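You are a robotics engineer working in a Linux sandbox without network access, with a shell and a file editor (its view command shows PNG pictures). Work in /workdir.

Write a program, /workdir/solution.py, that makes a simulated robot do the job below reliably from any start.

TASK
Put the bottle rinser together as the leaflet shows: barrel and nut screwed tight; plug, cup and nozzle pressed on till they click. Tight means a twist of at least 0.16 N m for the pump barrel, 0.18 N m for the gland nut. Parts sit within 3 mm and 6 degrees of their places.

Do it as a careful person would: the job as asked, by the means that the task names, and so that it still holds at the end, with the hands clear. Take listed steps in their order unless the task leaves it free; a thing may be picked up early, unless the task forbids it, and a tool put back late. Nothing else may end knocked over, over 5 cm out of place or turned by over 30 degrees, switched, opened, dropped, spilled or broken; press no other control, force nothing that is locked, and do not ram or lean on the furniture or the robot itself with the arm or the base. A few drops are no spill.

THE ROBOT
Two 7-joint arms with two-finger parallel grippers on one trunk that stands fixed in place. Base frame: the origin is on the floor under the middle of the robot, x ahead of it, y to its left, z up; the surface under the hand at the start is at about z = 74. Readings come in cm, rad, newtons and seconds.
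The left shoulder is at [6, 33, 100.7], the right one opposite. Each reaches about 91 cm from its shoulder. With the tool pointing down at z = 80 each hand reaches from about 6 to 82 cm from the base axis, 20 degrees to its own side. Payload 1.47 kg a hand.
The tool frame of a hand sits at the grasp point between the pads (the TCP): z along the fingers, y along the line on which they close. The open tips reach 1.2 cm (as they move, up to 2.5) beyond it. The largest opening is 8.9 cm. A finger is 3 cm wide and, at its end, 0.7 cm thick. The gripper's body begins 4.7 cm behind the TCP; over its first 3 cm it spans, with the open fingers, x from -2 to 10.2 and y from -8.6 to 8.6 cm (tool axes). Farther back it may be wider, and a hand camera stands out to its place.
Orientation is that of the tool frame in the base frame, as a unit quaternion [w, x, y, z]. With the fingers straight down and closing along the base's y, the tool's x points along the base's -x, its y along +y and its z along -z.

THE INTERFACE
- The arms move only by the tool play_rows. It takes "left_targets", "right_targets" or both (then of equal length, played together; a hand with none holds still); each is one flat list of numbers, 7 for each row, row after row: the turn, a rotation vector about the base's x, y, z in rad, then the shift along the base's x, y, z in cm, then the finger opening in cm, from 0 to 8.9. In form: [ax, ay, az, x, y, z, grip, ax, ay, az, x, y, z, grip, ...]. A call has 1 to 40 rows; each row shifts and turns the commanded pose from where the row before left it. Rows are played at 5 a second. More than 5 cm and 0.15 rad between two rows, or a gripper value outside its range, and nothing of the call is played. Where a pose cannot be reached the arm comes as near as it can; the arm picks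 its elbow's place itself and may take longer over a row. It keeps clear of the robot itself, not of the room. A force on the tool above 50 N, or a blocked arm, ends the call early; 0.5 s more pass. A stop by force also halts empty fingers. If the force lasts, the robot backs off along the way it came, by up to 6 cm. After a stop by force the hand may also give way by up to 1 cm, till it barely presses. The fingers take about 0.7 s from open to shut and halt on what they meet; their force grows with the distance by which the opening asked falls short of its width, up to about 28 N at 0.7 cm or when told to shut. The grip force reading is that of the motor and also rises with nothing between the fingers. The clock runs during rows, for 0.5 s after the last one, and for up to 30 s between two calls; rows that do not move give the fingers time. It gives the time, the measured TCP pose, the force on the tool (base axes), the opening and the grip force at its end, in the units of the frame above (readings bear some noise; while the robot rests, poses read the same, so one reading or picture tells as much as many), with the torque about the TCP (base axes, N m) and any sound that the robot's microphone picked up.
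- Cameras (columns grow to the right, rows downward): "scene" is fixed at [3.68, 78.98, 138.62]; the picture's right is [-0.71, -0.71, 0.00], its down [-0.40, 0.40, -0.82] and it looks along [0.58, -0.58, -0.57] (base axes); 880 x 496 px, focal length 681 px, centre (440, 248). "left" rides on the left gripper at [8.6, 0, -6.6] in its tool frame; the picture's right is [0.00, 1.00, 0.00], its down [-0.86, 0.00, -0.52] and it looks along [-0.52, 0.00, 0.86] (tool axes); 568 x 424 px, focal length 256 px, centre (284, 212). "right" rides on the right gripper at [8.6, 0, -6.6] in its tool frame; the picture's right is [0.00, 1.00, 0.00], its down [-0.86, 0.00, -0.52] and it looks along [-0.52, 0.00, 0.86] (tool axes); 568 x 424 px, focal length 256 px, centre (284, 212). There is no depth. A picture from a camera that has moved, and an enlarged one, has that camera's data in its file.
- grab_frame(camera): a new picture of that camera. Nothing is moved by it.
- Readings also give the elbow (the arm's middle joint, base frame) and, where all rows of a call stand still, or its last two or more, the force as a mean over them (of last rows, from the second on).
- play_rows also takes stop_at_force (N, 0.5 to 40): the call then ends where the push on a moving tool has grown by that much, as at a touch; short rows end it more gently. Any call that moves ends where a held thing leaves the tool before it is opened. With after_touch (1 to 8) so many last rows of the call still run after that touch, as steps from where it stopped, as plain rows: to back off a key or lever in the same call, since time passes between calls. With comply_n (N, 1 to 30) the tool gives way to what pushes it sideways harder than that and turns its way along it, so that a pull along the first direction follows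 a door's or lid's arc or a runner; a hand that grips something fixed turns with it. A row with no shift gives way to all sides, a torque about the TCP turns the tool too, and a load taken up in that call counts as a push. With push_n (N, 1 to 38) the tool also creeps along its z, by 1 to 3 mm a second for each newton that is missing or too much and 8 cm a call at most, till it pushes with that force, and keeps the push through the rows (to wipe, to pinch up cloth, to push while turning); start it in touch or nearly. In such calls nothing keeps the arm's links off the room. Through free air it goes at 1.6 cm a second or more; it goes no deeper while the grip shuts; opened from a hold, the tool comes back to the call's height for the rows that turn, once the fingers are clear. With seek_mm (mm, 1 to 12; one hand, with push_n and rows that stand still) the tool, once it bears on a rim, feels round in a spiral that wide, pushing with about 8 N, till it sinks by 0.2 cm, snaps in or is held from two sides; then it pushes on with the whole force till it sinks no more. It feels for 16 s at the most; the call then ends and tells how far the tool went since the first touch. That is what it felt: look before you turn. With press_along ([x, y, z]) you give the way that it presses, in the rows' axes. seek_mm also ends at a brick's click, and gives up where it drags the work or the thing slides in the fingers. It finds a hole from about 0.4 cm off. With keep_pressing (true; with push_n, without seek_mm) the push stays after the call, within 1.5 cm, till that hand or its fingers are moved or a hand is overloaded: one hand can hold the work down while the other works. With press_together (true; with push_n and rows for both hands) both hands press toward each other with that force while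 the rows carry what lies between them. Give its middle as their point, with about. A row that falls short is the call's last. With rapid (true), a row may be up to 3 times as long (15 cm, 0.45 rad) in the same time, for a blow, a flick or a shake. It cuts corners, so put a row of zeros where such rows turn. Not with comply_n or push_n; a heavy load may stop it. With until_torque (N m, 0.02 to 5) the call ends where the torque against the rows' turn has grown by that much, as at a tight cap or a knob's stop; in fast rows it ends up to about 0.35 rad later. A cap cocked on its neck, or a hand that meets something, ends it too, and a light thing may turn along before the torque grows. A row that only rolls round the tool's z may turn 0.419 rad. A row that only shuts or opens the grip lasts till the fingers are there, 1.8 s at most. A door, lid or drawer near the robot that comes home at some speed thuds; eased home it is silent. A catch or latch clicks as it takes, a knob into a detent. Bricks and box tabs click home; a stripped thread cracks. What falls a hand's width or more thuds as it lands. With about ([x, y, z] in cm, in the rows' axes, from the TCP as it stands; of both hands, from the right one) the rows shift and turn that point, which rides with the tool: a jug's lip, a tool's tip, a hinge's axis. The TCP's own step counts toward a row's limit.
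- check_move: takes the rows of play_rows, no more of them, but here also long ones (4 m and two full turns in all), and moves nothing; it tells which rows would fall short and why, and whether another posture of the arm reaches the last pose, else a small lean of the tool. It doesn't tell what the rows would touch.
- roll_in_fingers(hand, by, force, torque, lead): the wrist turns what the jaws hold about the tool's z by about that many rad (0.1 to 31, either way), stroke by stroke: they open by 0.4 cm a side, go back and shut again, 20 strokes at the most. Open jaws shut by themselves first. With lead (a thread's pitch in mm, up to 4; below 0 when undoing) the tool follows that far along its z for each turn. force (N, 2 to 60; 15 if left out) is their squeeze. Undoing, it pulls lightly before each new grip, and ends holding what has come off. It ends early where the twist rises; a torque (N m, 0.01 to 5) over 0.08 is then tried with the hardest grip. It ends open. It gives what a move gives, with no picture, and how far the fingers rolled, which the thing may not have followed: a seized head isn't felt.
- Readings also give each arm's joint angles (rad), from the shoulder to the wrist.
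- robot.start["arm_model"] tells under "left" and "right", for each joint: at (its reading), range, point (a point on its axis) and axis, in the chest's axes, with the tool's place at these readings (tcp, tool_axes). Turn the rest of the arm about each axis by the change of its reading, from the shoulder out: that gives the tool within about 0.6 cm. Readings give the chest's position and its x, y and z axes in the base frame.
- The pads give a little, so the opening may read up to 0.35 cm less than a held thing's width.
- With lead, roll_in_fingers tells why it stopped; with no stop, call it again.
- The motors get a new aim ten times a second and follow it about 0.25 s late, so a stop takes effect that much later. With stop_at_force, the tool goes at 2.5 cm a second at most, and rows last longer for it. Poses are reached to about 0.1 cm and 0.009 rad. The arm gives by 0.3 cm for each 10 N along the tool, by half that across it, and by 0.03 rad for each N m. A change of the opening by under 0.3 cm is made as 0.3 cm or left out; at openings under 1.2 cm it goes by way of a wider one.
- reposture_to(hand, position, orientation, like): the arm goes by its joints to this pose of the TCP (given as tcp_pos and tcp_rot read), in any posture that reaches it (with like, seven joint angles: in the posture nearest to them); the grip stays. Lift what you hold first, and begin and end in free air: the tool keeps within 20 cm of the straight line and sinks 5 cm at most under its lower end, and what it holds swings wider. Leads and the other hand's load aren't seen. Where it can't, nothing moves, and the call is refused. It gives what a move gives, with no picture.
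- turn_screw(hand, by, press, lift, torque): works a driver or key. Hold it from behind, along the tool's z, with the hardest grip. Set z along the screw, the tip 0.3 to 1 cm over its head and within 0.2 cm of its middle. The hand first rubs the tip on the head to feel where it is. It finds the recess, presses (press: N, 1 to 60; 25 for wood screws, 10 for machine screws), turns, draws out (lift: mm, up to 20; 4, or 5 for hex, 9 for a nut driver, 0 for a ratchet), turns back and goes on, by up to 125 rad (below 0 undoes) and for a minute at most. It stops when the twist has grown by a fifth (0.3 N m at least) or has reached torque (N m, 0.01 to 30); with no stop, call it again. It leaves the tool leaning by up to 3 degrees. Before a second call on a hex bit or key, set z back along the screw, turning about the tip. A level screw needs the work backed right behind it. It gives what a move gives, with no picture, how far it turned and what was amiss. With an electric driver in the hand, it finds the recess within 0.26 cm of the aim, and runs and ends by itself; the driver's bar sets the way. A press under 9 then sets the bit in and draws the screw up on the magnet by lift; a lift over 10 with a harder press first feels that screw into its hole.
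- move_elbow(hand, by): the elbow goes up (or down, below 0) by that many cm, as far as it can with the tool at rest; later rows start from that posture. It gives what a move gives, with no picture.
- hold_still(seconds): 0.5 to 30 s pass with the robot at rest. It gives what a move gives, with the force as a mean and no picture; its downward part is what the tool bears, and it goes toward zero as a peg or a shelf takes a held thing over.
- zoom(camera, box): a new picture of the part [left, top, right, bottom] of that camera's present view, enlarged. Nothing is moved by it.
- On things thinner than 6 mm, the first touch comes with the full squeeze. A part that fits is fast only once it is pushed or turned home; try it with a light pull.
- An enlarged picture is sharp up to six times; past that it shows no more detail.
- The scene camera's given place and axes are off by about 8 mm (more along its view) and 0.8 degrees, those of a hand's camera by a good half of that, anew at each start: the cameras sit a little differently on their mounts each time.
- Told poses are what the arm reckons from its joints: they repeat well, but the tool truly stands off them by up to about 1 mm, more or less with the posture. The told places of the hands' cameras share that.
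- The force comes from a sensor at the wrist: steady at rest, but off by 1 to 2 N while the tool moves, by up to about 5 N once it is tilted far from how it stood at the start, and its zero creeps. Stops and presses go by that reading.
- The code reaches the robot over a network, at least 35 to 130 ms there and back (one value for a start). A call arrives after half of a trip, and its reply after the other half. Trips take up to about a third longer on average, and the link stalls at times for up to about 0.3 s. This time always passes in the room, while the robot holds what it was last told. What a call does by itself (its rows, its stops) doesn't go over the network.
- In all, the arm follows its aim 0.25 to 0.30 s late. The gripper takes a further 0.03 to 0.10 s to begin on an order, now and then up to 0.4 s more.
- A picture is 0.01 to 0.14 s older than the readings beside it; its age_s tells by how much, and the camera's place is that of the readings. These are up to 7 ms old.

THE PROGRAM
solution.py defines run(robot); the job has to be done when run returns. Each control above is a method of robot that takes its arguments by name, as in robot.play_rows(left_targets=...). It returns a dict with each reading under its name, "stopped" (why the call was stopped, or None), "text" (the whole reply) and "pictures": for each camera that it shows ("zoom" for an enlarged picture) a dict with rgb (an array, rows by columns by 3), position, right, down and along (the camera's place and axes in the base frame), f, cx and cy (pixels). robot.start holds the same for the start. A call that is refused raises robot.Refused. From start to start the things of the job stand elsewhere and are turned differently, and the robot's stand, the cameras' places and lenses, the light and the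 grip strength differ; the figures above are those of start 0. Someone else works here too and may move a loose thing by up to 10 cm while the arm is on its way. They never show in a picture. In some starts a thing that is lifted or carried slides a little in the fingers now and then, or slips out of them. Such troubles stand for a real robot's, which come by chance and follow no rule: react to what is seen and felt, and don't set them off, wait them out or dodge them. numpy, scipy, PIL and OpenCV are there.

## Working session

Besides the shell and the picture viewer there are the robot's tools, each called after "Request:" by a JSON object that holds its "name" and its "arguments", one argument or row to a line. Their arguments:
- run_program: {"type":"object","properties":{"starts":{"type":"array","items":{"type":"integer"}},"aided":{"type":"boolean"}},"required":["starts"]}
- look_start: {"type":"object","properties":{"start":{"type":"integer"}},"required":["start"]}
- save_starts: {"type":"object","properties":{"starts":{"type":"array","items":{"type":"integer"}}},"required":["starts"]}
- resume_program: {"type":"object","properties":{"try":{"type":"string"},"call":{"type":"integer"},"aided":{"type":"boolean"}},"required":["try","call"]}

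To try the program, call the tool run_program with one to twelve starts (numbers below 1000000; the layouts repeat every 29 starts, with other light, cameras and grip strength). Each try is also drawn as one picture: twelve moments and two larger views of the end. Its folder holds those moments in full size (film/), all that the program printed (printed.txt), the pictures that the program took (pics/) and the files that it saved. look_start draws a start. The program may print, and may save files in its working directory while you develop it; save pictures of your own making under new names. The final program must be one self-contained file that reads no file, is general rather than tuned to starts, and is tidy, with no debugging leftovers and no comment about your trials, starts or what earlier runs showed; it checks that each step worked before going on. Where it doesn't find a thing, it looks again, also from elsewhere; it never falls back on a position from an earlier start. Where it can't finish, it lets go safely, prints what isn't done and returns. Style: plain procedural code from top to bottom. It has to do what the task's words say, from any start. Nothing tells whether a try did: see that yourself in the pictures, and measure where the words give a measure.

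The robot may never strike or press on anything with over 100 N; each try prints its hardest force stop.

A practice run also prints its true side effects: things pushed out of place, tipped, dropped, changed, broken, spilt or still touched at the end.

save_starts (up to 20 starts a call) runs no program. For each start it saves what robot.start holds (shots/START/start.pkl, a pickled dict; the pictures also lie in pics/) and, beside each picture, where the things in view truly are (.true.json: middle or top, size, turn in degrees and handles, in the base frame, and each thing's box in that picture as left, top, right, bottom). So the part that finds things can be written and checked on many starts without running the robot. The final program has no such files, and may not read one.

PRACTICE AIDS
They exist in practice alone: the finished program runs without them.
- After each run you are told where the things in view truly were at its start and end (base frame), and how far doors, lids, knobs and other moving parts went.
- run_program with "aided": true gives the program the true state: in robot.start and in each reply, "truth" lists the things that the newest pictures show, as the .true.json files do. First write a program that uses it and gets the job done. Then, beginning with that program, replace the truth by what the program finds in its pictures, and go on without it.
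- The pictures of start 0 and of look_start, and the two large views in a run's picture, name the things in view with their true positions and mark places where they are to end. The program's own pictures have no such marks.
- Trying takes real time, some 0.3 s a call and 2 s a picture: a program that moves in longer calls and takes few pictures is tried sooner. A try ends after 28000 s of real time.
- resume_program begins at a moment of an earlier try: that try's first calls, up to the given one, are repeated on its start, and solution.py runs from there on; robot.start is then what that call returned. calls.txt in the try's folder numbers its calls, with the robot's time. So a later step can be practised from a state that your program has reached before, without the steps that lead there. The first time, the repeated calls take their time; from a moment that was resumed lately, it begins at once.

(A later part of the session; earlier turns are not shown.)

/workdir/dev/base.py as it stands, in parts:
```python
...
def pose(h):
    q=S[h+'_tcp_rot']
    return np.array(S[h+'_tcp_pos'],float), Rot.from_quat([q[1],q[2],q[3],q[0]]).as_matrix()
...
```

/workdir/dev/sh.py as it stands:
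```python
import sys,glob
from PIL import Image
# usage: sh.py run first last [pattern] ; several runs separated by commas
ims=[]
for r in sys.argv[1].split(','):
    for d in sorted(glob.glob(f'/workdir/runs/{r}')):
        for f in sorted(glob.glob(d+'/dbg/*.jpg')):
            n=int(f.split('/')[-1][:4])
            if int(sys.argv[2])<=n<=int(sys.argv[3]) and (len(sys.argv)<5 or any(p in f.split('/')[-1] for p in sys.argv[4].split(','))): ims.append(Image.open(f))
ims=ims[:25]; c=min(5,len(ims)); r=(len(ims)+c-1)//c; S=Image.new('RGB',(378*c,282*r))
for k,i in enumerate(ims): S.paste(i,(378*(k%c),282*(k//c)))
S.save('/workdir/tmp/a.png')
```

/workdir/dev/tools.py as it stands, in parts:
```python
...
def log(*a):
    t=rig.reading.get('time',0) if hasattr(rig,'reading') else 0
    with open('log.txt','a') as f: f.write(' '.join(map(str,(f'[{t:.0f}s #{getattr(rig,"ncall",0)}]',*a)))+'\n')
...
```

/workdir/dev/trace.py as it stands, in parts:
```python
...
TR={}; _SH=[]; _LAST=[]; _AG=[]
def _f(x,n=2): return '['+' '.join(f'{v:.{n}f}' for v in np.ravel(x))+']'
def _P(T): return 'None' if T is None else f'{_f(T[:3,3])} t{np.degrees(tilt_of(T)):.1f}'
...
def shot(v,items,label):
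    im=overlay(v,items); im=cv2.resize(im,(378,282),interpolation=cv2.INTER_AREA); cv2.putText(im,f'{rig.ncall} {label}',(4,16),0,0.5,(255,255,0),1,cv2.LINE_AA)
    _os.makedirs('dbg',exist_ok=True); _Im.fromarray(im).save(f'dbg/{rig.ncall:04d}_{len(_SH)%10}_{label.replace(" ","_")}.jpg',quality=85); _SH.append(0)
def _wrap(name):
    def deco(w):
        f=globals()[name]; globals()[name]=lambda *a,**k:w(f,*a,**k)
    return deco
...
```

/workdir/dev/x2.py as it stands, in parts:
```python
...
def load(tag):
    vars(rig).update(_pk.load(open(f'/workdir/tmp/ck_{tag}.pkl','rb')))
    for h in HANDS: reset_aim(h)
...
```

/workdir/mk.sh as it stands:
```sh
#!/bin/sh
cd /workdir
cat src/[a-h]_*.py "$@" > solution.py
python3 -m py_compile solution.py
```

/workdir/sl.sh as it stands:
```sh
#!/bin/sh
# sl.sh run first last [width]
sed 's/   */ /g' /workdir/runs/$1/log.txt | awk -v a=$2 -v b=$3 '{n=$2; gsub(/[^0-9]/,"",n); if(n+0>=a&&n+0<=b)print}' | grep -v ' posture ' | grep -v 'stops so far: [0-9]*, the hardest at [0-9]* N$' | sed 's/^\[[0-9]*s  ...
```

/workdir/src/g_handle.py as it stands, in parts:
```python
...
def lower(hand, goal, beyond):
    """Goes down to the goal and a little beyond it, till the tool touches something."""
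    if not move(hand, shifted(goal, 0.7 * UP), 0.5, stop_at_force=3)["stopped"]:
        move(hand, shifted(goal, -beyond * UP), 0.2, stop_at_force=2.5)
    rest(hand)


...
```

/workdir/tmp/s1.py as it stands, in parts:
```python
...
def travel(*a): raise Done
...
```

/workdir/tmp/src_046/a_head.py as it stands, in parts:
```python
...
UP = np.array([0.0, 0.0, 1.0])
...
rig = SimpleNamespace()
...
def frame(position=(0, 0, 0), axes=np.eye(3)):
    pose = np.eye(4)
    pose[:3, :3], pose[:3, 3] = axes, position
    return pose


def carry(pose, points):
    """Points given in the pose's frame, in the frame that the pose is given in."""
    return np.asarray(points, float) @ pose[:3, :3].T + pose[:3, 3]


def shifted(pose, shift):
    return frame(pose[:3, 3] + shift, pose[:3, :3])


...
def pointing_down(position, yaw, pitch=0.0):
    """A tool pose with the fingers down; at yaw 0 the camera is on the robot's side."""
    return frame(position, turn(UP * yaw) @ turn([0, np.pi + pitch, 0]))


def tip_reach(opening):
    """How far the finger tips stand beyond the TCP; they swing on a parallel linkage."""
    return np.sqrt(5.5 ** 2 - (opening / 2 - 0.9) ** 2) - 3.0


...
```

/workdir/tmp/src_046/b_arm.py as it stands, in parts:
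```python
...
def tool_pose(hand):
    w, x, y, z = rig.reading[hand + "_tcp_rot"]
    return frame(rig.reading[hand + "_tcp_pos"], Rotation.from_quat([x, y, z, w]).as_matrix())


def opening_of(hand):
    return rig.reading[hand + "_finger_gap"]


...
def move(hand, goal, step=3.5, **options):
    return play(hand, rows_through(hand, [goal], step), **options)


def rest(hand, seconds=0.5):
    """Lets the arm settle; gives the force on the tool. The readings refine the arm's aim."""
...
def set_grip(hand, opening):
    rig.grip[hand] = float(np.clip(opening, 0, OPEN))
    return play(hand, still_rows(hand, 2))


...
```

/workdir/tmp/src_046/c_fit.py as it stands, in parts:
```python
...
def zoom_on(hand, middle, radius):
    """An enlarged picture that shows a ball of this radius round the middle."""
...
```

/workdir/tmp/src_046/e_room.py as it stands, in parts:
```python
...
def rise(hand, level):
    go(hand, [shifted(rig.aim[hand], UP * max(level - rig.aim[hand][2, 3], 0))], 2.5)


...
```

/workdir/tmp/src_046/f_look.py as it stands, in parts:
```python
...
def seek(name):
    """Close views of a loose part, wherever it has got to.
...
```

```bash
cd /workdir && ./sl.sh 048_start27 220 400 | cut -c1-150 | head -60; cat > tmp/res.py <<'E'
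RESUME=('047_start25','seal'); UNTIL='seal'
_ONCE=[1]
@_wrap('grasps_of')
def _(f,*a): return iter(()) if _ONCE and _ONCE.pop() else f(*a)
E
./mk.sh dev/tools.py dev/trace.py tmp/res.py
```

```text
[#223] == lay_in_seal seal cpu 1
[#225] reposture_to right {} [28.04 -42.04 100.02] 
[#231] look seal [57.55 27.95 75.00] t0.0 err[0.05 0.05 0.05] tt0 scores [0.86]
[#231] shift seal [57.55 27.95 75.00] t0.0
[#232] .  left [57.50 27.94 80.07] 4.64 0.1 [0.1 -0.4 -0.2] [57.5, 27.9, 75.2]
[#233] .  left [57.56 27.94 78.27] 4.64 0.0 [0.1 -0.5 0.1] [57.5, 27.9, 75.2]
[#234] .  left [57.56 27.98 77.60] 4.64 0.1 [0.0 -0.4 -0.2] [57.5, 27.9, 75.2]
[#236] .  left [57.55 27.98 77.61] 3.6 3.8 [0.2 -0.6 -0.2] [57.5, 28.0, 75.4]
[#237] .  left [57.53 28.00 79.37] 3.44 0.0 [-0.3 -0.4 -0.2] [57.6, 28.0, 75.2]
[#237]  left {} [57.53 28.00 79.37]  4 the held thing left the tool
[#238] .  left [57.57 27.97 78.12] 3.44 0.2 [0.1 -0.3 -0.1] [57.6, 28.0, 75.2]
[#239] .  left [57.56 27.97 77.93] 3.44 0.4 [0.2 -0.4 0.3] [57.6, 28.0, 75.3]
[#239]  left {'saf': 2.5} [57.56 27.97 77.93]  4 touch
[#241] .  left [57.56 27.96 77.93] 4.64 0.1 [0.2 -0.3 -0.2] [57.6, 28.0, 75.2]
[#242] .  left [57.53 28.01 80.93] 4.64 0.1 [-0.1 -0.5 -0.1] [57.6, 28.0, 75.2]
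[#242] shifted seal [57.56 27.97 75.00] t0.0
[#248] look seal [57.57 28.02 75.00] t0.0 err[-0.03 0.02 0.05] tt0 scores [0.87]
[#248] shift seal [57.57 28.02 75.00] t0.0
[#249] .  left [57.59 28.11 79.93] 4.56 0.0 [-0.2 -0.8 0.0] [57.6, 28.0, 75.2]
[#250] .  left [57.61 28.11 78.16] 4.56 0.0 [0.1 -0.3 -0.3] [57.6, 28.0, 75.2]
[#251] .  left [57.62 28.09 77.47] 4.56 0.0 [0.0 -0.4 -0.1] [57.6, 28.0, 75.2]
[#253] .  left [57.63 28.08 77.48] 3.6 5.0 [0.2 -0.4 -0.4] [57.6, 28.1, 75.4]
[#254] .  left [57.57 28.03 79.73] 3.36 0.0 [0.1 -0.4 -0.3] [57.5, 28.0, 75.2]
[#254]  left {} [57.57 28.03 79.73]  5 the held thing left the tool
[#255] .  left [57.58 28.05 78.19] 3.36 0.2 [-0.1 -0.5 -0.1] [57.5, 28.0, 75.2]
[#256] .  left [57.62 28.01 77.95] 3.36 0.1 [-0.1 -0.7 0.2] [57.5, 28.0, 75.3]
[#256]  left {'saf': 2.5} [57.62 28.01 77.95]  4 touch
[#258] .  left [57.62 28.01 77.95] 4.56 0.0 [0.0 -0.5 -0.1] [57.5, 28.0, 75.2]
[#259] .  left [57.60 28.02 80.94] 4.56 0.0 [0.0 -0.5 -0.3] [57.5, 28.0, 75.2]
[#259] shifted seal [57.62 28.01 75.00] t0.0
[#265] look seal [57.52 28.05 75.00] t0.0 err[0.02 0.05 0.05] tt0 scores [0.85]
[#265] shift seal [57.52 28.05 75.00] t0.0
[#266] .  left [57.48 27.97 80.00] 4.64 0.0 [0.4 -0.2 -0.1] [57.5, 28.0, 75.2]
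[#267] .  left [57.45 27.98 78.20] 4.64 0.1 [0.2 -0.5 -0.4] [57.5, 28.0, 75.2]
[#268] .  left [57.43 28.00 77.53] 4.64 0.1 [0.2 -0.6 -0.2] [57.5, 28.0, 75.2]
[#270] .  left [57.45 27.97 77.48] 3.6 3.5 [0.1 -0.7 -0.2] [57.5, 28.0, 75.3]
[#271] .  left [57.44 28.00 79.32] 3.48 0.0 [0.2 -0.5 -0.3] [57.5, 27.9, 75.2]
[#271]  left {} [57.44 28.00 79.32]  4 the held thing left the tool
[#272] .  left [57.47 27.99 78.16] 3.48 0.1 [0.2 -0.4 0.0] [57.5, 27.9, 75.2]
[#273] .  left [57.47 27.98 77.93] 3.48 0.0 [0.3 -0.5 0.0] [57.5, 27.9, 75.2]
[#273]  left {'saf': 2.5} [57.47 27.98 77.93]  4 touch
[#275] .  left [57.47 27.98 77.93] 4.6 0.0 [0.2 -0.6 -0.3] [57.5, 27.9, 75.2]
[#276] .  left [57.45 27.94 80.91] 4.6 0.0 [-0.2 -0.6 -0.2] [57.5, 27.9, 75.2]
[#276] shifted seal [57.47 27.98 75.00] t0.0
[#282] look seal [57.48 27.92 75.00] t0.0 err[-0.02 0.02 0.05] tt0 scores [0.87]
[#282] shift seal [57.48 27.92 75.00] t0.0
[#283] .  left [57.38 27.95 79.94] 4.64 0.1 [-0.1 -0.8 -0.1] [57.5, 27.9, 75.2]
[#284] .  left [57.42 27.94 78.18] 4.64 0.0 [0.1 -0.6 -0.3] [57.5, 27.9, 75.2]
[#285] .  left [57.47 27.87 77.39] 4.64 0.0 [0.0 -0.7 0.0] [57.5, 27.9, 75.2]
[#287] .  left [57.48 27.95 77.46] 3.6 4.6 [-0.1 -0.6 -0.4] [57.5, 27.9, 75.4]
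[#288] .  left [57.53 27.92 79.88] 3.44 0.1 [0.2 -0.7 -0.1] [57.5, 27.9, 75.2]
[#288]  left {} [57.53 27.92 79.88]  6 the held thing left the tool
[#289] .  left [57.53 27.94 78.17] 3.44 0.0 [0.2 -0.8 -0.1] [57.5, 27.9, 75.2]
[#290] .  left [57.54 27.92 77.93] 3.44 0.0 [0.1 -0.8 0.4] [57.5, 27.9, 75.3]
[#290]  left {'saf': 2.5} [57.54 27.92 77.93]  4 touch
[#292] .  left [57.54 27.92 77.94] 4.64 0.1 [0.0 -0.6 -0.2] [57.5, 27.9, 75.2]
[#293] .  left [57.54 27.92 80.91] 4.64 0.1 [-0.1 -0.6 -0.3] [57.5, 27.9, 75.2]
[#293] shifted seal [57.54 27.92 75.00] t0.0
[#299] look seal [57.47 27.96 75.00] t0.0 err[-0.03 0.06 0.05] tt0 scores [0.88]
[#299] shift seal [57.47 27.96 75.00] t0.0
```

Request:
{"name": "resume_program", "arguments": {
  "try": "047_start25",
  "call": 253,
  "aided": true
}}

```text
start 25: the program ran to its end; ended at 448 s after 64 calls; force stops 0; side effects: none; picture: runs/049_start25/film.png
truly, at the start (base frame, cm): rinser bowl middle [65.9, 8.4, 77.0], turned -96.0 degrees; strainer ring middle [45.3, 32.1, 75.2], turned -178.0 degrees; seal ring middle [50.1, 20.6, 75.0], turned 74.0 degrees; valve ball middle [62.2, -36.4, 74.7], turned -87.0 degrees; spring middle [50.0, -10.0, 77.2], turned -95.0 degrees; plunger middle [73.7, -17.8, 79.7], turned 91.0 degrees; guide bush middle [55.7, -22.2, 76.1], turned 5.0 degrees; drip grid middle [68.5, 31.5, 76.2], turned 90.0 degrees; drain plug middle [44.1, -13.1, 74.9], turned -156.0 degrees; pump barrel middle [65.5, -6.2, 78.7], turned 88.0 degrees; gland nut middle [63.4, -22.4, 75.8], turned -84.0 degrees; bottle cup middle [75.6, -23.9, 76.8], turned 38.0 degrees; spray nozzle middle [64.7, -12.9, 76.3], turned -71.0 degrees; grid board middle [64.0, 31.5, 74.8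], turned -90.0 degrees; pump board middle [63.7, -18.0, 75.2], turned -89.0 degrees
truly, at the end (base frame, cm): rinser bowl middle [34.8, 0.7, 77.0], turned -97.0 degrees; strainer ring middle [34.8, 0.7, 76.0], turned 133.0 degrees; seal ring middle [34.7, 0.7, 75.6], turned 119.0 degrees; valve ball middle [62.2, -36.4, 74.7], turned -87.0 degrees; spring middle [50.0, -10.0, 77.2], turned -95.0 degrees; plunger middle [73.7, -17.8, 79.7], turned 91.0 degrees; guide bush middle [55.7, -22.2, 76.1], turned 5.0 degrees; drip grid middle [68.6, 31.6, 76.2], turned 90.0 degrees; drain plug middle [32.2, -4.1, 76.0], turned 157.0 degrees; pump barrel middle [65.5, -6.2, 78.7], turned 88.0 degrees; gland nut middle [63.4, -22.4, 75.8], turned -84.0 degrees; bottle cup middle [75.6, -23.9, 76.8], turned 38.0 degrees; spray nozzle middle [64.7, -12.9, 76.3], turned -71.0 degrees; muslin middle [35.0, -63.3, 75.9], its own corners [[25.5, -67.3, 74.1], [29.8, -60.0, 74.1], [40.3, -60.8, 74.1], [34.4, -70.4, 74.2]], 23% lying open; pump board middle [63.7, -18.0, 75.2], turned -89.0 degrees; blue glass cloth middle [52.6, -65.7, 76.0], its own corners [[52.3, -66.0, 74.1], [57.0, -54.0, 75.8], [57.8, -58.5, 77.1], [42.7, -71.3, 74.1]], 22% lying open
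```

```bash
cd /workdir && ./sl.sh 049_start25 220 400 | cut -c1-150 | head -60
```

```text
[#253] == lay_in_seal seal cpu 1
[#255] reposture_to right {} [28.02 -42.00 100.01] 
[#261] look seal [50.17 20.66 74.79] t26.1 err[0.01 -0.04 0.01] tt26 scores [0.89]
[#261] shift seal [50.17 20.66 74.79] t26.1
[#262] .  left [49.54 19.69 80.58] 4.55 0.0 [0.9 -0.9 0.6] [50.1, 20.6, 75.0]
[#263] .  left [49.53 19.81 79.48] 4.55 0.1 [0.5 -0.8 0.7] [50.1, 20.6, 75.0]
[#264] .  left [49.58 19.71 77.69] 4.55 0.1 [0.6 -0.8 0.4] [50.1, 20.6, 75.0]
[#265] .  left [49.56 19.73 76.97] 4.55 0.1 [1.0 -0.5 0.6] [50.1, 20.6, 75.0]
[#267] .  left [49.55 19.72 76.98] 3.52 3.7 [1.0 -0.6 0.6] [50.1, 20.6, 75.0]
[#268] .  left [46.95 23.83 79.42] 3.37 0.0 [0.4 -0.7 0.3] [50.2, 20.7, 75.0]
[#269] .  left [46.95 23.91 77.44] 3.37 0.0 [0.0 0.0 1.3] [50.1, 20.7, 75.0]
[#269]  left {'saf': 3} [46.95 23.91 77.44]  5 touch
[#271] .  left [46.92 23.91 77.44] 4.55 0.1 [0.3 -0.2 0.7] [50.4, 20.4, 75.1]
[#272] .  left [46.92 23.91 80.44] 4.55 0.1 [0.3 -0.2 0.4] [50.4, 20.4, 75.0]
[#272] shifted seal [46.95 23.91 74.00] t0.0
[#284] look seal [50.42 20.47 74.79] t26.4 err[-0.02 -0.04 0.02] tt26 scores [0.87]
[#284] take seal left pitch 0.60 lean 8 roll 0 clear 0.60 [-1.43 -1.46 2.64]
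[#294] held seal gap 0.55 26.5 moved [-0.22 -0.01 -0.10] -0.0deg agree [0.21 0.22 0.74 0.74 0.14 0.12]
[#299] held seal gap 0.55 26.9 moved [-0.00 -0.00 0.01] 0.0deg agree [0.75 0.15 0.18 0.45 0.44 0.25]
[#300] hover seal bowl moved [-0.07 0.04] 0.82
[#306] enter seal [0. 0.] True [0.03 -0.03 3.27] t0.1 F [0.0 0.4 0.1]
[#317] inspect seal [-0.05 0.05 1.44] t0.3 [0.77 0.83] true [-0.1 0.0 1.3]
[#317] END cpu 4
```

```bash
cd /workdir && cat > tmp/res.py <<'E'
def run(robot):
    vars(rig).update(_pk.load(__import__('gzip').open('/workdir/runs/047_start27/ck_seal.pkl'))); rig.robot=robot
    hand='left'
    def say(t):
        v=zoom_on(hand,carry(tool_pose(hand),[0,0,2.3]),3); shot(v,[],t)
        log(t,_f(tool_pose(hand)[:3,3]),opening_of(hand),rig.reading[hand+'_finger_force'],{k:v for k,v in TR['seal'].items() if k in('centre','size','tilt')})
    for sq,h in ((3.42,0.05),(3.25,0.05),(3.1,0.05),(2.9,0.05),(3.25,-0.03),(3.25,0.2),(2.4,0.05)):
        seek('seal'); pose=rig.loose['seal']; log('--',sq,h,_P(pose))
        tool=pointing_down(pose[:3,3]+UP*(tip_reach(sq)+h),1.0)
        travel(hand,shifted(tool,2.5*UP),4.6); lower(hand,tool,0); say('down')
        set_grip(hand,sq); say('grip'); rest(hand,1); say('wait')
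        move(hand,shifted(tool,2*UP),0.5); say('up'); rest(hand,1); say('wait')
        lower(hand,tool,-0.1); set_grip(hand,4.6); rise(hand,82)
E
./mk.sh dev/tools.py dev/trace.py tmp/res.py
```

```text
(no output)
```

Request:
{"name": "resume_program", "arguments": {
  "try": "047_start27",
  "call": 223,
  "aided": true
}}

```text
start 27: the program ran to its end; ended at 551 s after 170 calls; force stops 0; side effects: none; picture: runs/050_start27/film.png
truly, at the start (base frame, cm): rinser bowl middle [68.4, 8.5, 77.0], turned -98.0 degrees; strainer ring middle [50.7, 43.2, 75.7], turned -147.0 degrees; seal ring middle [57.5, 27.9, 75.2], turned 92.0 degrees; valve ball middle [64.6, -35.3, 74.7], turned -49.0 degrees; spring middle [56.0, -20.7, 77.2], turned 0.0 degrees; plunger middle [78.5, -19.0, 79.7], turned 90.0 degrees; guide bush middle [66.8, -15.2, 76.1], turned -33.0 degrees; drip grid middle [73.8, 41.6, 76.2], turned 2.0 degrees; drain plug middle [56.1, -36.1, 75.2], turned 149.0 degrees; pump barrel middle [77.5, -25.0, 78.7], turned 133.0 degrees; gland nut middle [66.8, -8.2, 75.8], turned 92.0 degrees; bottle cup middle [56.6, -7.1, 76.8], turned 151.0 degrees; spray nozzle middle [60.2, -23.2, 76.3], turned -137.0 degrees; pump board middle [68.5, -19.0, 75.2], turned -90.0 degrees; muslin middle [40.0, -63.3, 75.9], its own corners [[30.5, -67.3, 74.1], [34.8, -60.0, 74.1], [45.3, -60.8, 74.1], [39.4, -70.4, 74.2]], 23% lying open; grid board middle [68.2, 33.3, 74.8], turned -88.0 degrees
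truly, at the end (base frame, cm): rinser bowl middle [36.9, 0.8, 77.0], turned -98.0 degrees; strainer ring middle [36.9, 0.9, 76.0], turned 150.0 degrees; seal ring middle [57.3, 28.0, 75.2], turned 103.0 degrees; valve ball middle [64.6, -35.3, 74.7], turned -49.0 degrees; spring middle [56.0, -20.7, 77.2], turned 0.0 degrees; plunger middle [78.5, -19.0, 79.7], turned 90.0 degrees; guide bush middle [66.8, -15.2, 76.1], turned -33.0 degrees; drip grid middle [73.7, 41.6, 76.2], turned 1.0 degrees; drain plug middle [34.2, -3.8, 76.0], turned -150.0 degrees; pump barrel middle [77.5, -25.0, 78.7], turned 133.0 degrees; gland nut middle [66.8, -8.2, 75.8], turned 92.0 degrees; bottle cup middle [56.6, -7.1, 76.8], turned 151.0 degrees; spray nozzle middle [60.2, -23.2, 76.3], turned -137.0 degrees; grid board middle [68.1, 33.3, 74.8], turned -88.0 degrees; muslin middle [40.0, -63.3, 75.9], its own corners [[30.5, -67.3, 74.1], [34.8, -60.0, 74.1], [45.3, -60.8, 74.1], [39.4, -70.4, 74.2]], 23% lying open; bottle rinser leaflet middle [96.3, 11.8, 87.3], turned -86.0 degrees
```

```bash
cd /workdir && ./sl.sh 050_start27 220 500 | cut -c1-170 | grep -v "look seal"; python3 dev/sh.py 050_start27 0 999 grip,up
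```

```text
[#225] reposture_to right {} [28.01 -42.04 99.95] 
[#231] -- 3.42 0.05 [57.54 27.94 75.00] t0.0
[#236] down [57.64 28.06 77.58] 4.64 0.2 {'centre': [57.5, 27.9, 75.2], 'size': [3.6, 3.6, 0.5], 'tilt': 0}
[#238] grip [57.64 28.07 77.58] 3.6 3.6 {'centre': [57.5, 27.9, 75.4], 'size': [3.6, 3.6, 0.5], 'tilt': 2}
[#240] wait [57.64 28.07 77.58] 3.6 3.9 {'centre': [57.5, 27.9, 75.4], 'size': [3.6, 3.6, 0.5], 'tilt': 2}
[#241]  left {} [57.61 28.07 79.17]  4 the held thing left the tool
[#242] up [57.61 28.07 79.17] 3.44 0.2 {'centre': [57.5, 27.9, 75.2], 'size': [3.6, 3.6, 0.5], 'tilt': 0}
[#244] wait [57.60 28.07 79.19] 3.44 0.1 {'centre': [57.5, 27.9, 75.2], 'size': [3.6, 3.6, 0.5], 'tilt': 0}
[#246]  left {'saf': 2.5} [57.57 27.96 77.92]  4 touch
[#255] -- 3.25 0.05 [57.51 27.94 75.00] t0.0
[#260] down [57.40 27.83 77.51] 4.6 0.2 {'centre': [57.5, 27.9, 75.2], 'size': [3.6, 3.6, 0.5], 'tilt': 0}
[#262] grip [57.38 27.80 77.50] 3.6 8.3 {'centre': [57.4, 27.9, 75.4], 'size': [3.6, 3.6, 0.5], 'tilt': 3}
[#264] wait [57.38 27.80 77.50] 3.6 9.1 {'centre': [57.4, 27.9, 75.4], 'size': [3.6, 3.6, 0.5], 'tilt': 3}
[#265]  left {} [57.42 27.90 79.10]  5 the held thing left the tool
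[#266] up [57.42 27.90 79.10] 3.2 0.1 {'centre': [57.5, 27.9, 75.2], 'size': [3.6, 3.6, 0.5], 'tilt': 0}
[#268] wait [57.42 27.89 79.08] 3.2 0.0 {'centre': [57.5, 27.9, 75.2], 'size': [3.6, 3.6, 0.5], 'tilt': 0}
[#270]  left {'saf': 2.5} [57.58 27.98 77.97]  4 touch
[#279] -- 3.1 0.05 [57.46 27.95 75.00] t0.0
[#284] down [57.40 28.03 77.54] 4.6 0.1 {'centre': [57.5, 27.9, 75.2], 'size': [3.6, 3.6, 0.5], 'tilt': 0}
[#286] grip [57.41 28.01 77.45] 3.6 11.1 {'centre': [57.4, 28.0, 75.4], 'size': [3.6, 3.6, 0.5], 'tilt': 4}
[#288] wait [57.41 28.00 77.45] 3.6 11.6 {'centre': [57.4, 28.0, 75.4], 'size': [3.6, 3.6, 0.5], 'tilt': 4}
[#289]  left {} [57.38 28.00 79.09]  5 the held thing left the tool
[#290] up [57.38 28.00 79.09] 3.12 0.0 {'centre': [57.4, 27.9, 75.2], 'size': [3.6, 3.6, 0.5], 'tilt': 0}
[#292] wait [57.38 27.99 79.07] 3.12 0.0 {'centre': [57.4, 27.9, 75.2], 'size': [3.6, 3.6, 0.5], 'tilt': 0}
[#294]  left {'saf': 2.5} [57.46 27.97 77.99]  4 touch
[#303] -- 2.9 0.05 [57.45 27.94 75.00] t0.0
[#308] down [57.46 27.76 77.41] 4.56 0.1 {'centre': [57.4, 27.9, 75.2], 'size': [3.6, 3.6, 0.5], 'tilt': 0}
[#310] grip [57.48 27.76 77.44] 3.52 16.5 {'centre': [57.5, 27.8, 75.4], 'size': [3.6, 3.6, 0.5], 'tilt': 4}
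[#312] wait [57.47 27.76 77.44] 3.52 16.8 {'centre': [57.5, 27.8, 75.4], 'size': [3.6, 3.6, 0.5], 'tilt': 4}
[#313]  left {} [57.43 27.91 79.00]  5 the held thing left the tool
[#314] up [57.43 27.91 79.00] 2.84 0.0 {'centre': [57.4, 27.8, 75.2], 'size': [3.6, 3.6, 0.5], 'tilt': 0}
[#316] wait [57.43 27.91 79.00] 2.84 0.2 {'centre': [57.4, 27.8, 75.2], 'size': [3.6, 3.6, 0.5], 'tilt': 0}
[#318]  left {'saf': 2.5} [57.46 27.89 78.02]  4 touch
[#327] -- 3.25 -0.03 [57.42 27.88 75.00] t0.0
[#332] down [57.38 27.92 77.34] 4.6 0.0 {'centre': [57.4, 27.8, 75.2], 'size': [3.6, 3.6, 0.5], 'tilt': 0}
[#334] grip [57.43 27.91 77.45] 3.48 6.0 {'centre': [57.4, 27.9, 75.3], 'size': [3.6, 3.6, 0.5], 'tilt': 1}
[#336] wait [57.43 27.91 77.45] 3.48 6.6 {'centre': [57.4, 27.9, 75.3], 'size': [3.6, 3.6, 0.5], 'tilt': 1}
[#337]  left {} [57.39 27.91 79.18]  5 the held thing left the tool
[#338] up [57.39 27.91 79.18] 3.2 0.1 {'centre': [57.4, 27.9, 75.2], 'size': [3.6, 3.6, 0.5], 'tilt': 0}
[#340] wait [57.37 27.92 79.15] 3.2 0.0 {'centre': [57.4, 27.9, 75.2], 'size': [3.6, 3.6, 0.5], 'tilt': 0}
[#342]  left {'saf': 2.5} [57.43 27.93 77.96]  3 touch
[#351] -- 3.25 0.2 [57.41 27.91 75.00] t0.0
[#356] down [57.33 27.91 77.65] 4.56 0.0 {'centre': [57.4, 27.9, 75.2], 'size': [3.6, 3.6, 0.5], 'tilt': 0}
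[#358] grip [57.33 27.91 77.64] 3.48 5.1 {'centre': [57.3, 27.9, 75.3], 'size': [3.6, 3.6, 0.5], 'tilt': 2}
[#360] wait [57.33 27.91 77.64] 3.48 4.9 {'centre': [57.3, 27.9, 75.4], 'size': [3.6, 3.6, 0.5], 'tilt': 2}
[#361]  left {} [57.32 27.93 79.05]  4 the held thing left the tool
[#362] up [57.32 27.93 79.05] 3.28 0.0 {'centre': [57.4, 27.9, 75.2], 'size': [3.6, 3.6, 0.5], 'tilt': 0}
[#364] wait [57.34 27.93 79.05] 3.28 0.0 {'centre': [57.4, 27.9, 75.2], 'size': [3.6, 3.6, 0.5], 'tilt': 0}
[#366]  left {'saf': 2.5} [57.47 27.92 77.95]  4 touch
[#375] -- 2.4 0.05 [57.34 27.93 75.00] t0.0
[#380] down [57.34 28.00 77.54] 4.64 0.0 {'centre': [57.3, 27.9, 75.2], 'size': [3.6, 3.6, 0.5], 'tilt': 0}
[#382] grip [57.34 28.00 77.53] 3.48 26.6 {'centre': [57.3, 27.9, 75.3], 'size': [3.6, 3.6, 0.5], 'tilt': 1}
[#384] wait [57.34 28.00 77.53] 3.48 26.4 {'centre': [57.3, 27.9, 75.3], 'size': [3.6, 3.6, 0.5], 'tilt': 1}
[#385]  left {} [57.36 27.98 78.96]  4 the held thing left the tool
[#386] up [57.36 27.98 78.96] 2.44 0.0 {'centre': [57.1, 28.1, 75.8], 'size': [3.6, 3.6, 0.5], 'tilt': 20}
[#388] wait [57.35 27.98 78.95] 2.44 0.0 {'centre': [57.3, 28.0, 75.2], 'size': [3.6, 3.6, 0.5], 'tilt': 0}
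[#390]  left {'saf': 2.5} [57.36 27.86 78.02]  4 touch
```

View /workdir/tmp/a.png

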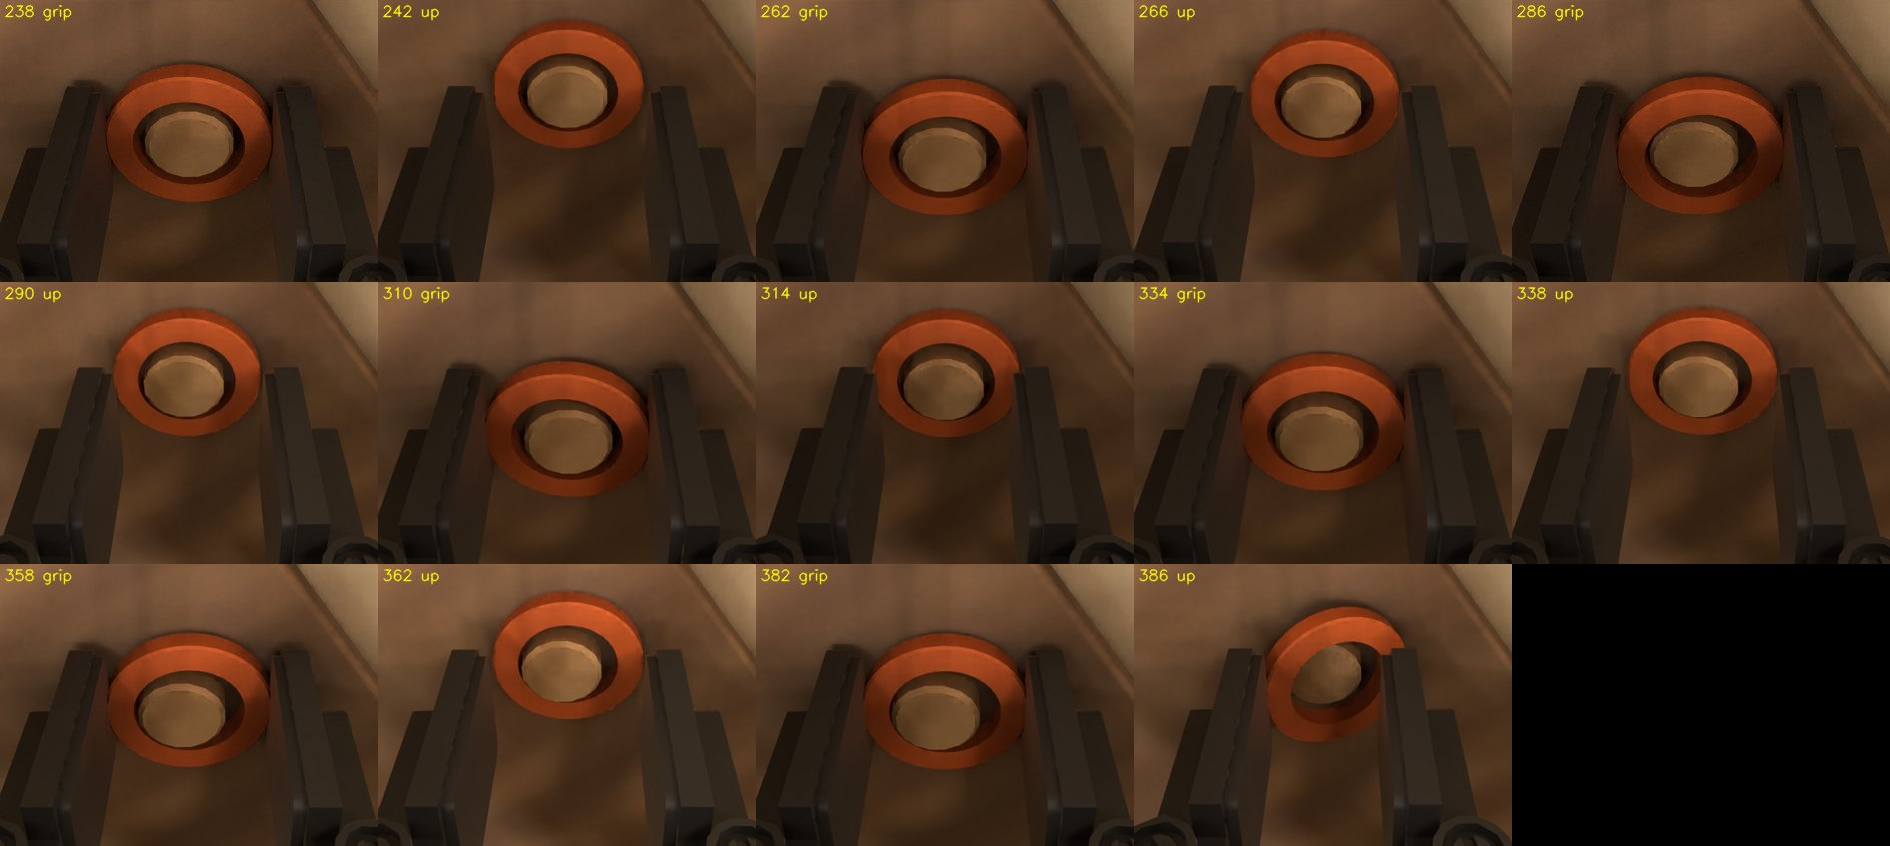

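```bash
cd /workdir && cat > tmp/res.py <<'E'
def run(robot):
    import gzip
    vars(rig).update(_pk.load(gzip.open('/workdir/runs/%s/ck_seal.pkl'%('047_start27' if robot.start['time']<345 else '044_start68')))); rig.robot=robot
    hand='left'
    def say(t):
        v=zoom_on(hand,carry(tool_pose(hand),[0,0,2.3]),3)
        log(t,_f(tool_pose(hand)[:3,3]),opening_of(hand),rig.reading[hand+'_finger_force'],_f(rig.reading[hand+'_contact_force'],1),TR['seal']['centre'],TR['seal']['tilt'],TR['seal'].get('foot_top_z'))
    for sq,h,yaw,pitch,aside in ((3.42,0.05,1.0,0,0),(3.2,-0.1,1.0,0,0),(3.2,0.05,0,0,0.8),(3.2,0.05,1.0,0.5,0)):
        seek('seal'); pose=rig.loose['seal']; log('--',sq,h,yaw,pitch,aside,_P(pose))
        tool=pointing_down(pose[:3,3]+UP*h,yaw,pitch)@frame([aside if not pitch else 1.1,0,-tip_reach(sq)])
        if pitch: tool=shifted(tool,UP*(75+h-carry(tool,[(x,0,tip_reach(sq)) for x in (-1.5,1.5)])[:,2].min()))
        travel(hand,shifted(tool,2.5*UP),4.6); lower(hand,tool,0); say('down')
        set_grip(hand,sq); say('grip')
        for k in range(5): move(hand,shifted(rig.aim[hand],0.3*UP),0.1); say('up')
        lower(hand,tool,-0.1); set_grip(hand,4.6); rise(hand,82)
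E
./mk.sh dev/tools.py dev/trace.py tmp/res.py
```

```text
(no output)
```

Request:
{"name": "resume_program", "arguments": {
  "try": "047_start27",
  "call": 223,
  "aided": true
}}

```text
start 27: the program crashed; ended at 418 s after 64 calls; force stops 0; side effects: none; picture: runs/051_start27/film.png
truly, at the start (base frame, cm): rinser bowl middle [68.4, 8.5, 77.0], turned -98.0 degrees; strainer ring middle [50.7, 43.2, 75.7], turned -147.0 degrees; seal ring middle [57.5, 27.9, 75.2], turned 92.0 degrees; valve ball middle [64.6, -35.3, 74.7], turned -49.0 degrees; spring middle [56.0, -20.7, 77.2], turned 0.0 degrees; plunger middle [78.5, -19.0, 79.7], turned 90.0 degrees; guide bush middle [66.8, -15.2, 76.1], turned -33.0 degrees; drip grid middle [73.8, 41.6, 76.2], turned 2.0 degrees; drain plug middle [56.1, -36.1, 75.2], turned 149.0 degrees; pump barrel middle [77.5, -25.0, 78.7], turned 133.0 degrees; gland nut middle [66.8, -8.2, 75.8], turned 92.0 degrees; bottle cup middle [56.6, -7.1, 76.8], turned 151.0 degrees; spray nozzle middle [60.2, -23.2, 76.3], turned -137.0 degrees; pump board middle [68.5, -19.0, 75.2], turned -90.0 degrees; muslin middle [40.0, -63.3, 75.9], its own corners [[30.5, -67.3, 74.1], [34.8, -60.0, 74.1], [45.3, -60.8, 74.1], [39.4, -70.4, 74.2]], 23% lying open; grid board middle [68.2, 33.3, 74.8], turned -88.0 degrees
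truly, at the end (base frame, cm): rinser bowl middle [36.9, 0.8, 77.0], turned -98.0 degrees; strainer ring middle [36.9, 0.9, 76.0], turned 150.0 degrees; seal ring middle [57.4, 28.0, 75.2], turned 92.0 degrees; valve ball middle [64.6, -35.3, 74.7], turned -49.0 degrees; spring middle [56.0, -20.7, 77.2], turned 0.0 degrees; plunger middle [78.5, -19.0, 79.7], turned 90.0 degrees; guide bush middle [66.8, -15.2, 76.1], turned -33.0 degrees; drip grid middle [73.8, 41.6, 76.2], turned 2.0 degrees; drain plug middle [34.2, -3.8, 76.0], turned -150.0 degrees; pump barrel middle [77.5, -25.0, 78.7], turned 133.0 degrees; gland nut middle [66.8, -8.2, 75.8], turned 92.0 degrees; bottle cup middle [56.6, -7.1, 76.8], turned 151.0 degrees; spray nozzle middle [60.2, -23.2, 76.3], turned -137.0 degrees; grid board middle [68.2, 33.3, 74.8], turned -88.0 degrees; muslin middle [40.0, -63.3, 75.9], its own corners [[30.5, -67.3, 74.1], [34.8, -60.0, 74.1], [45.3, -60.8, 74.1], [39.4, -70.4, 74.2]], 23% lying open; bottle rinser leaflet middle [96.3, 11.8, 87.3], turned -86.0 degrees
Traceback (most recent call last):
  File "solution.py", line 2396, in run
    travel(hand,shifted(tool,2.5*UP),4.6); lower(hand,tool,0); say('down')
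    ~~~~~~^^^^^^^^^^^^^^^^^^^^^^^^^^^^^^^
  File "solution.py", line 2264, in <lambda>
    f=globals()[name]; globals()[name]=lambda *a,**k:w(f,*a,**k)
                                                     ~^^^^^^^^^^
  File "solution.py", line 2282, in _
    f(hand,goal,*a); j=posture_for(hand,goal); d=joints_of(hand)-j; e=difference(tool_pose(hand),goal)
    ~^^^^^^^^^^^^^^
  File "solution.py", line 1020, in travel
    raise Trouble(f"the {hand} hand can't reach a pose")
<run_path>.Trouble: the left hand can't reach a pose
```

Request:
{"name": "resume_program", "arguments": {
  "try": "044_start68",
  "call": 226,
  "aided": true
}}

```text
start 68: the program crashed; ended at 428 s after 65 calls; force stops 0; side effects: none; picture: runs/052_start68/film.png
truly, at the start (base frame, cm): rinser bowl middle [62.5, 6.7, 77.0], turned 103.0 degrees; strainer ring middle [44.9, 36.3, 75.2], turned 151.0 degrees; seal ring middle [53.2, 26.5, 75.2], turned 90.0 degrees; valve ball middle [60.2, -35.5, 74.7], turned 160.0 degrees; spring middle [59.2, -9.4, 77.2], turned -67.0 degrees; plunger middle [73.5, -19.0, 79.7], turned 90.0 degrees; guide bush middle [58.7, -16.8, 76.1], turned -169.0 degrees; drip grid middle [68.5, 31.5, 76.2], turned 90.0 degrees; drain plug middle [52.7, -18.8, 76.3], turned -175.0 degrees; pump barrel middle [77.0, -8.4, 78.7], turned -175.0 degrees; gland nut middle [65.8, -32.2, 75.6], turned 129.0 degrees; bottle cup middle [77.2, -28.6, 76.8], turned -35.0 degrees; spray nozzle middle [62.4, -22.4, 76.3], turned -89.0 degrees
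truly, at the end (base frame, cm): rinser bowl middle [35.9, 0.8, 77.0], turned 104.0 degrees; strainer ring middle [35.9, 0.8, 76.0], turned 96.0 degrees; seal ring middle [53.3, 26.5, 75.2], turned 90.0 degrees; valve ball middle [60.2, -35.5, 74.7], turned 160.0 degrees; spring middle [59.2, -9.4, 77.2], turned -67.0 degrees; guide bush middle [58.7, -16.8, 76.1], turned -169.0 degrees; drip grid middle [68.5, 31.5, 76.2], turned 90.0 degrees; drain plug middle [36.6, 6.2, 76.0], turned -114.0 degrees; pump barrel middle [77.0, -8.4, 78.7], turned -175.0 degrees; gland nut middle [65.8, -32.2, 75.6], turned 129.0 degrees; bottle cup middle [77.2, -28.6, 76.8], turned -35.0 degrees; spray nozzle middle [62.4, -22.4, 76.3], turned -89.0 degrees; grid board middle [64.0, 31.5, 74.8], turned -90.0 degrees; muslin middle [35.0, -63.3, 75.9], its own corners [[25.5, -67.3, 74.1], [29.8, -60.0, 74.1], [40.3, -60.8, 74.1], [34.4, -70.4, 74.2]], 23% lying open; bottle rinser leaflet middle [91.9, 10.2, 87.3], turned -88.0 degrees; blue glass cloth middle [52.6, -65.7, 76.0], its own corners [[52.3, -66.0, 74.1], [57.0, -54.0, 75.8], [57.8, -58.5, 77.1], [42.7, -71.3, 74.1]], 22% lying open
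Traceback (most recent call last):
  File "solution.py", line 2396, in run
    travel(hand,shifted(tool,2.5*UP),4.6); lower(hand,tool,0); say('down')
    ~~~~~~^^^^^^^^^^^^^^^^^^^^^^^^^^^^^^^
  File "solution.py", line 2264, in <lambda>
    f=globals()[name]; globals()[name]=lambda *a,**k:w(f,*a,**k)
                                                     ~^^^^^^^^^^
  File "solution.py", line 2282, in _
    f(hand,goal,*a); j=posture_for(hand,goal); d=joints_of(hand)-j; e=difference(tool_pose(hand),goal)
    ~^^^^^^^^^^^^^^
  File "solution.py", line 1020, in travel
    raise Trouble(f"the {hand} hand can't reach a pose")
<run_path>.Trouble: the left hand can't reach a pose
```

```bash
cd /workdir && for r in 051_start27 052_start68; do ./sl.sh $r 220 500 | cut -c1-150 | grep -v "look seal"; done
```

```text
[#225] reposture_to right {} [28.01 -42.04 99.95] 
[#231] -- 3.42 0.05 1.0 0 0 [57.54 27.94 75.00] t0.0
[#236] down [57.62 28.11 77.62] 4.6 0.2 [0.3 -0.3 -0.5] [57.5, 27.9, 75.2] 0 [75.0, 75.5]
[#238] grip [57.62 28.11 77.62] 3.6 3.5 [0.1 -0.5 -0.4] [57.5, 27.9, 75.4] 1 [75.0, 75.7]
[#240] up [57.62 28.12 77.83] 3.6 3.8 [0.1 -0.5 -0.3] [57.5, 27.9, 75.6] 1 [75.3, 75.9]
[#241]  left {} [57.62 28.14 78.14]  3 the held thing left the tool
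[#242] up [57.62 28.14 78.14] 3.4 0.1 [0.1 -0.6 -0.4] [57.5, 28.0, 75.2] 0 [75.0, 75.5]
[#244] up [57.59 28.14 78.49] 3.44 0.1 [-0.1 -0.3 -0.4] [57.5, 28.0, 75.2] 0 [75.0, 75.5]
[#246] up [57.58 28.13 78.74] 3.44 0.0 [0.0 -0.3 -0.7] [57.5, 28.0, 75.2] 0 [75.0, 75.5]
[#248] up [57.62 28.11 79.09] 3.44 0.0 [0.1 -0.4 -0.3] [57.5, 28.0, 75.2] 0 [75.0, 75.5]
[#250]  left {'saf': 2.5} [57.50 27.94 77.93]  4 touch
[#259] -- 3.2 -0.1 1.0 0 0 [57.49 27.99 75.00] t0.0
[#264] down [57.54 28.06 77.36] 4.6 0.3 [-0.7 -0.9 1.3] [57.5, 28.0, 75.2] 0 [75.0, 75.5]
[#266] grip [57.54 28.12 77.45] 3.56 9.3 [-1.8 0.4 4.5] [57.5, 28.0, 75.3] 0 [75.0, 75.6]
[#268] up [57.48 28.05 77.54] 3.56 8.8 [0.3 -0.5 0.1] [57.4, 27.9, 75.4] 0 [75.1, 75.6]
[#270] up [57.47 28.05 77.91] 3.44 6.8 [0.0 -0.5 -0.2] [57.4, 27.9, 75.7] 0 [75.4, 75.9]
[#271]  left {} [57.51 28.02 78.25]  3 the held thing left the tool
[#272] up [57.51 28.02 78.25] 3.2 0.1 [0.7 -0.9 -0.2] [57.4, 28.0, 75.6] 10 [74.9, 76.2]
[#274] up [57.51 28.02 78.54] 3.2 0.1 [-0.1 -0.8 -0.3] [57.4, 28.0, 75.2] 0 [75.0, 75.5]
[#276] up [57.51 28.01 78.88] 3.2 0.0 [0.2 -0.6 -0.3] [57.4, 28.0, 75.2] 0 [75.0, 75.5]
[#278]  left {'saf': 2.5} [57.53 28.00 78.00]  3 touch
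[#287] -- 3.2 0.05 0 0 0.8 [57.42 27.98 75.00] t0.0

[#233] -- 3.42 0.05 1.0 0 0 [53.15 26.49 75.00] t0.0
[#239] down [53.23 26.64 77.44] 4.56 0.2 [0.1 0.0 0.4] [53.2, 26.5, 75.2] 0 [75.0, 75.5]
[#241] grip [53.23 26.64 77.45] 3.6 4.7 [0.2 0.0 1.0] [53.2, 26.5, 75.3] 0 [75.0, 75.6]
[#243] up [53.28 26.69 77.67] 3.6 4.2 [0.2 -0.2 0.3] [53.2, 26.6, 75.5] 0 [75.3, 75.8]
[#245] up [53.28 26.69 78.03] 3.54 3.0 [0.1 0.2 0.3] [53.2, 26.6, 75.7] 0 [75.4, 75.9]
[#246]  left {} [53.28 26.67 78.36]  3 the held thing left the tool
[#247] up [53.28 26.67 78.36] 3.37 0.1 [0.2 0.1 0.2] [53.2, 26.6, 75.2] 0 [75.0, 75.5]
[#249] up [53.28 26.67 78.65] 3.37 0.0 [0.1 0.1 0.4] [53.2, 26.6, 75.2] 0 [75.0, 75.5]
[#251] up [53.26 26.66 78.97] 3.37 0.2 [0.0 0.1 -0.1] [53.2, 26.6, 75.2] 0 [75.0, 75.5]
[#253]  left {'saf': 2.5} [53.12 26.50 77.95]  3 touch
[#262] -- 3.2 -0.1 1.0 0 0 [53.24 26.53 75.00] t0.0
[#268] down [53.30 26.46 77.43] 4.59 0.0 [0.5 0.1 0.2] [53.3, 26.6, 75.2] 0 [75.0, 75.5]
[#270] grip [53.32 26.47 77.45] 3.6 13.7 [-0.4 0.2 2.5] [53.3, 26.5, 75.4] 2 [75.0, 75.7]
[#272] up [53.29 26.48 77.69] 3.6 13.7 [0.2 0.5 0.2] [53.3, 26.5, 75.6] 2 [75.2, 75.9]
[#274] up [53.31 26.48 78.03] 3.54 9.1 [0.1 0.6 0.0] [53.3, 26.5, 75.7] 2 [75.3, 76.1]
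[#275]  left {} [53.26 26.49 78.28]  3 the held thing left the tool
[#276] up [53.26 26.49 78.28] 4.11 0.1 [-0.1 0.4 0.6] [53.3, 26.5, 75.2] 0 [75.0, 75.5]
[#278] up [53.27 26.50 78.58] 3.23 0.0 [-0.2 0.4 0.3] [53.3, 26.5, 75.2] 0 [75.0, 75.5]
[#280] up [53.27 26.49 78.91] 3.23 0.1 [-0.1 0.3 0.2] [53.3, 26.5, 75.2] 0 [75.0, 75.5]
[#282]  left {'saf': 2.5} [53.26 26.49 77.98]  3 touch
[#291] -- 3.2 0.05 0 0 0.8 [53.31 26.43 75.00] t0.0
```

```bash
cd /workdir && cat > tmp/res.py <<'E'
def run(robot):
    import gzip
    vars(rig).update(_pk.load(gzip.open('/workdir/runs/%s/ck_seal.pkl'%('047_start27' if robot.start['time']<345 else '044_start68')))); rig.robot=robot
    hand='left'
    def say(t):
        v=zoom_on(hand,carry(tool_pose(hand),[0,0,2.3]),3)
        return f"{t} z{tool_pose(hand)[2,3]:.2f} g{opening_of(hand)} f{rig.reading[hand+'_finger_force']} s{TR['seal']['centre'][2]} t{TR['seal']['tilt']} | "
    for sq,h,yaw,pitch,aside in ((3.42,0.05,1.57,0,0),(3.42,0.05,2.09,0,0),(3.42,0.05,3.14,0,0),(3.3,0.05,1.57,0,0.9),(3.3,0.05,1.57,0,-0.9),(3.3,0.05,1.57,0.5,-1),(3.3,0.05,1.57,-0.5,1),(3.3,-0.15,1.57,0,0),(0,0,1.57,0,0),(3.55,0,1.57,0,0)):
      try:
        seek('seal'); pose=rig.loose['seal']; s=f'-- {sq} {h} {yaw} {pitch} {aside} {_P(pose)}: '
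        tool=pointing_down(pose[:3,3]+UP*h,yaw,pitch)@frame([-aside,0,-tip_reach(3.55)])
        if pitch: tool=shifted(tool,UP*(75+h-carry(tool,[(x,0,tip_reach(3.55)) for x in (-1.5,1.5)])[:,2].min()))
        travel(hand,shifted(tool,2.5*UP),4.6); lower(hand,tool,0); s+=say('down')
        set_grip(hand,sq); s+=say('grip')
        for k in range(3): move(hand,shifted(rig.aim[hand],0.5*UP),0.25); s+=say('up')
        log(s); lower(hand,tool,-0.1); set_grip(hand,4.6); rise(hand,82)
      except Trouble as t: log(t)
E
./mk.sh dev/tools.py dev/trace.py tmp/res.py
```

```text
(no output)
```

Request:
{"name": "resume_program", "arguments": {
  "try": "047_start27",
  "call": 223,
  "aided": true
}}

```text
start 27: the program ran to its end; ended at 610 s after 241 calls; force stops 0; side effects: none; picture: runs/053_start27/film.png
truly, at the start (base frame, cm): rinser bowl middle [68.4, 8.5, 77.0], turned -98.0 degrees; strainer ring middle [50.7, 43.2, 75.7], turned -147.0 degrees; seal ring middle [57.5, 27.9, 75.2], turned 92.0 degrees; valve ball middle [64.6, -35.3, 74.7], turned -49.0 degrees; spring middle [56.0, -20.7, 77.2], turned 0.0 degrees; plunger middle [78.5, -19.0, 79.7], turned 90.0 degrees; guide bush middle [66.8, -15.2, 76.1], turned -33.0 degrees; drip grid middle [73.8, 41.6, 76.2], turned 2.0 degrees; drain plug middle [56.1, -36.1, 75.2], turned 149.0 degrees; pump barrel middle [77.5, -25.0, 78.7], turned 133.0 degrees; gland nut middle [66.8, -8.2, 75.8], turned 92.0 degrees; bottle cup middle [56.6, -7.1, 76.8], turned 151.0 degrees; spray nozzle middle [60.2, -23.2, 76.3], turned -137.0 degrees; pump board middle [68.5, -19.0, 75.2], turned -90.0 degrees; muslin middle [40.0, -63.3, 75.9], its own corners [[30.5, -67.3, 74.1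], [34.8, -60.0, 74.1], [45.3, -60.8, 74.1], [39.4, -70.4, 74.2]], 23% lying open; grid board middle [68.2, 33.3, 74.8], turned -88.0 degrees
truly, at the end (base frame, cm): rinser bowl middle [36.9, 0.8, 77.0], turned -98.0 degrees; strainer ring middle [36.9, 0.9, 76.0], turned 150.0 degrees; seal ring middle [55.6, 28.1, 75.7], turned 87.0 degrees; valve ball middle [64.6, -35.3, 74.7], turned -49.0 degrees; spring middle [56.0, -20.7, 77.2], turned 0.0 degrees; plunger middle [78.5, -19.0, 79.7], turned 90.0 degrees; guide bush middle [66.8, -15.2, 76.1], turned -33.0 degrees; drip grid middle [73.4, 41.5, 76.2], turned 1.0 degrees; drain plug middle [34.2, -3.8, 76.0], turned -150.0 degrees; pump barrel middle [77.5, -25.0, 78.7], turned 133.0 degrees; gland nut middle [66.8, -8.2, 75.8], turned 92.0 degrees; bottle cup middle [56.6, -7.1, 76.8], turned 151.0 degrees; spray nozzle middle [60.2, -23.2, 76.3], turned -137.0 degrees; grid board middle [67.7, 33.3, 74.8], turned -89.0 degrees; muslin middle [40.0, -63.3, 75.9], its own corners [[30.5, -67.3, 74.1], [34.8, -60.0, 74.1], [45.3, -60.8, 74.1], [39.4, -70.4, 74.2]], 23% lying open; bottle rinser leaflet middle [96.3, 11.8, 87.3], turned -86.0 degrees
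```

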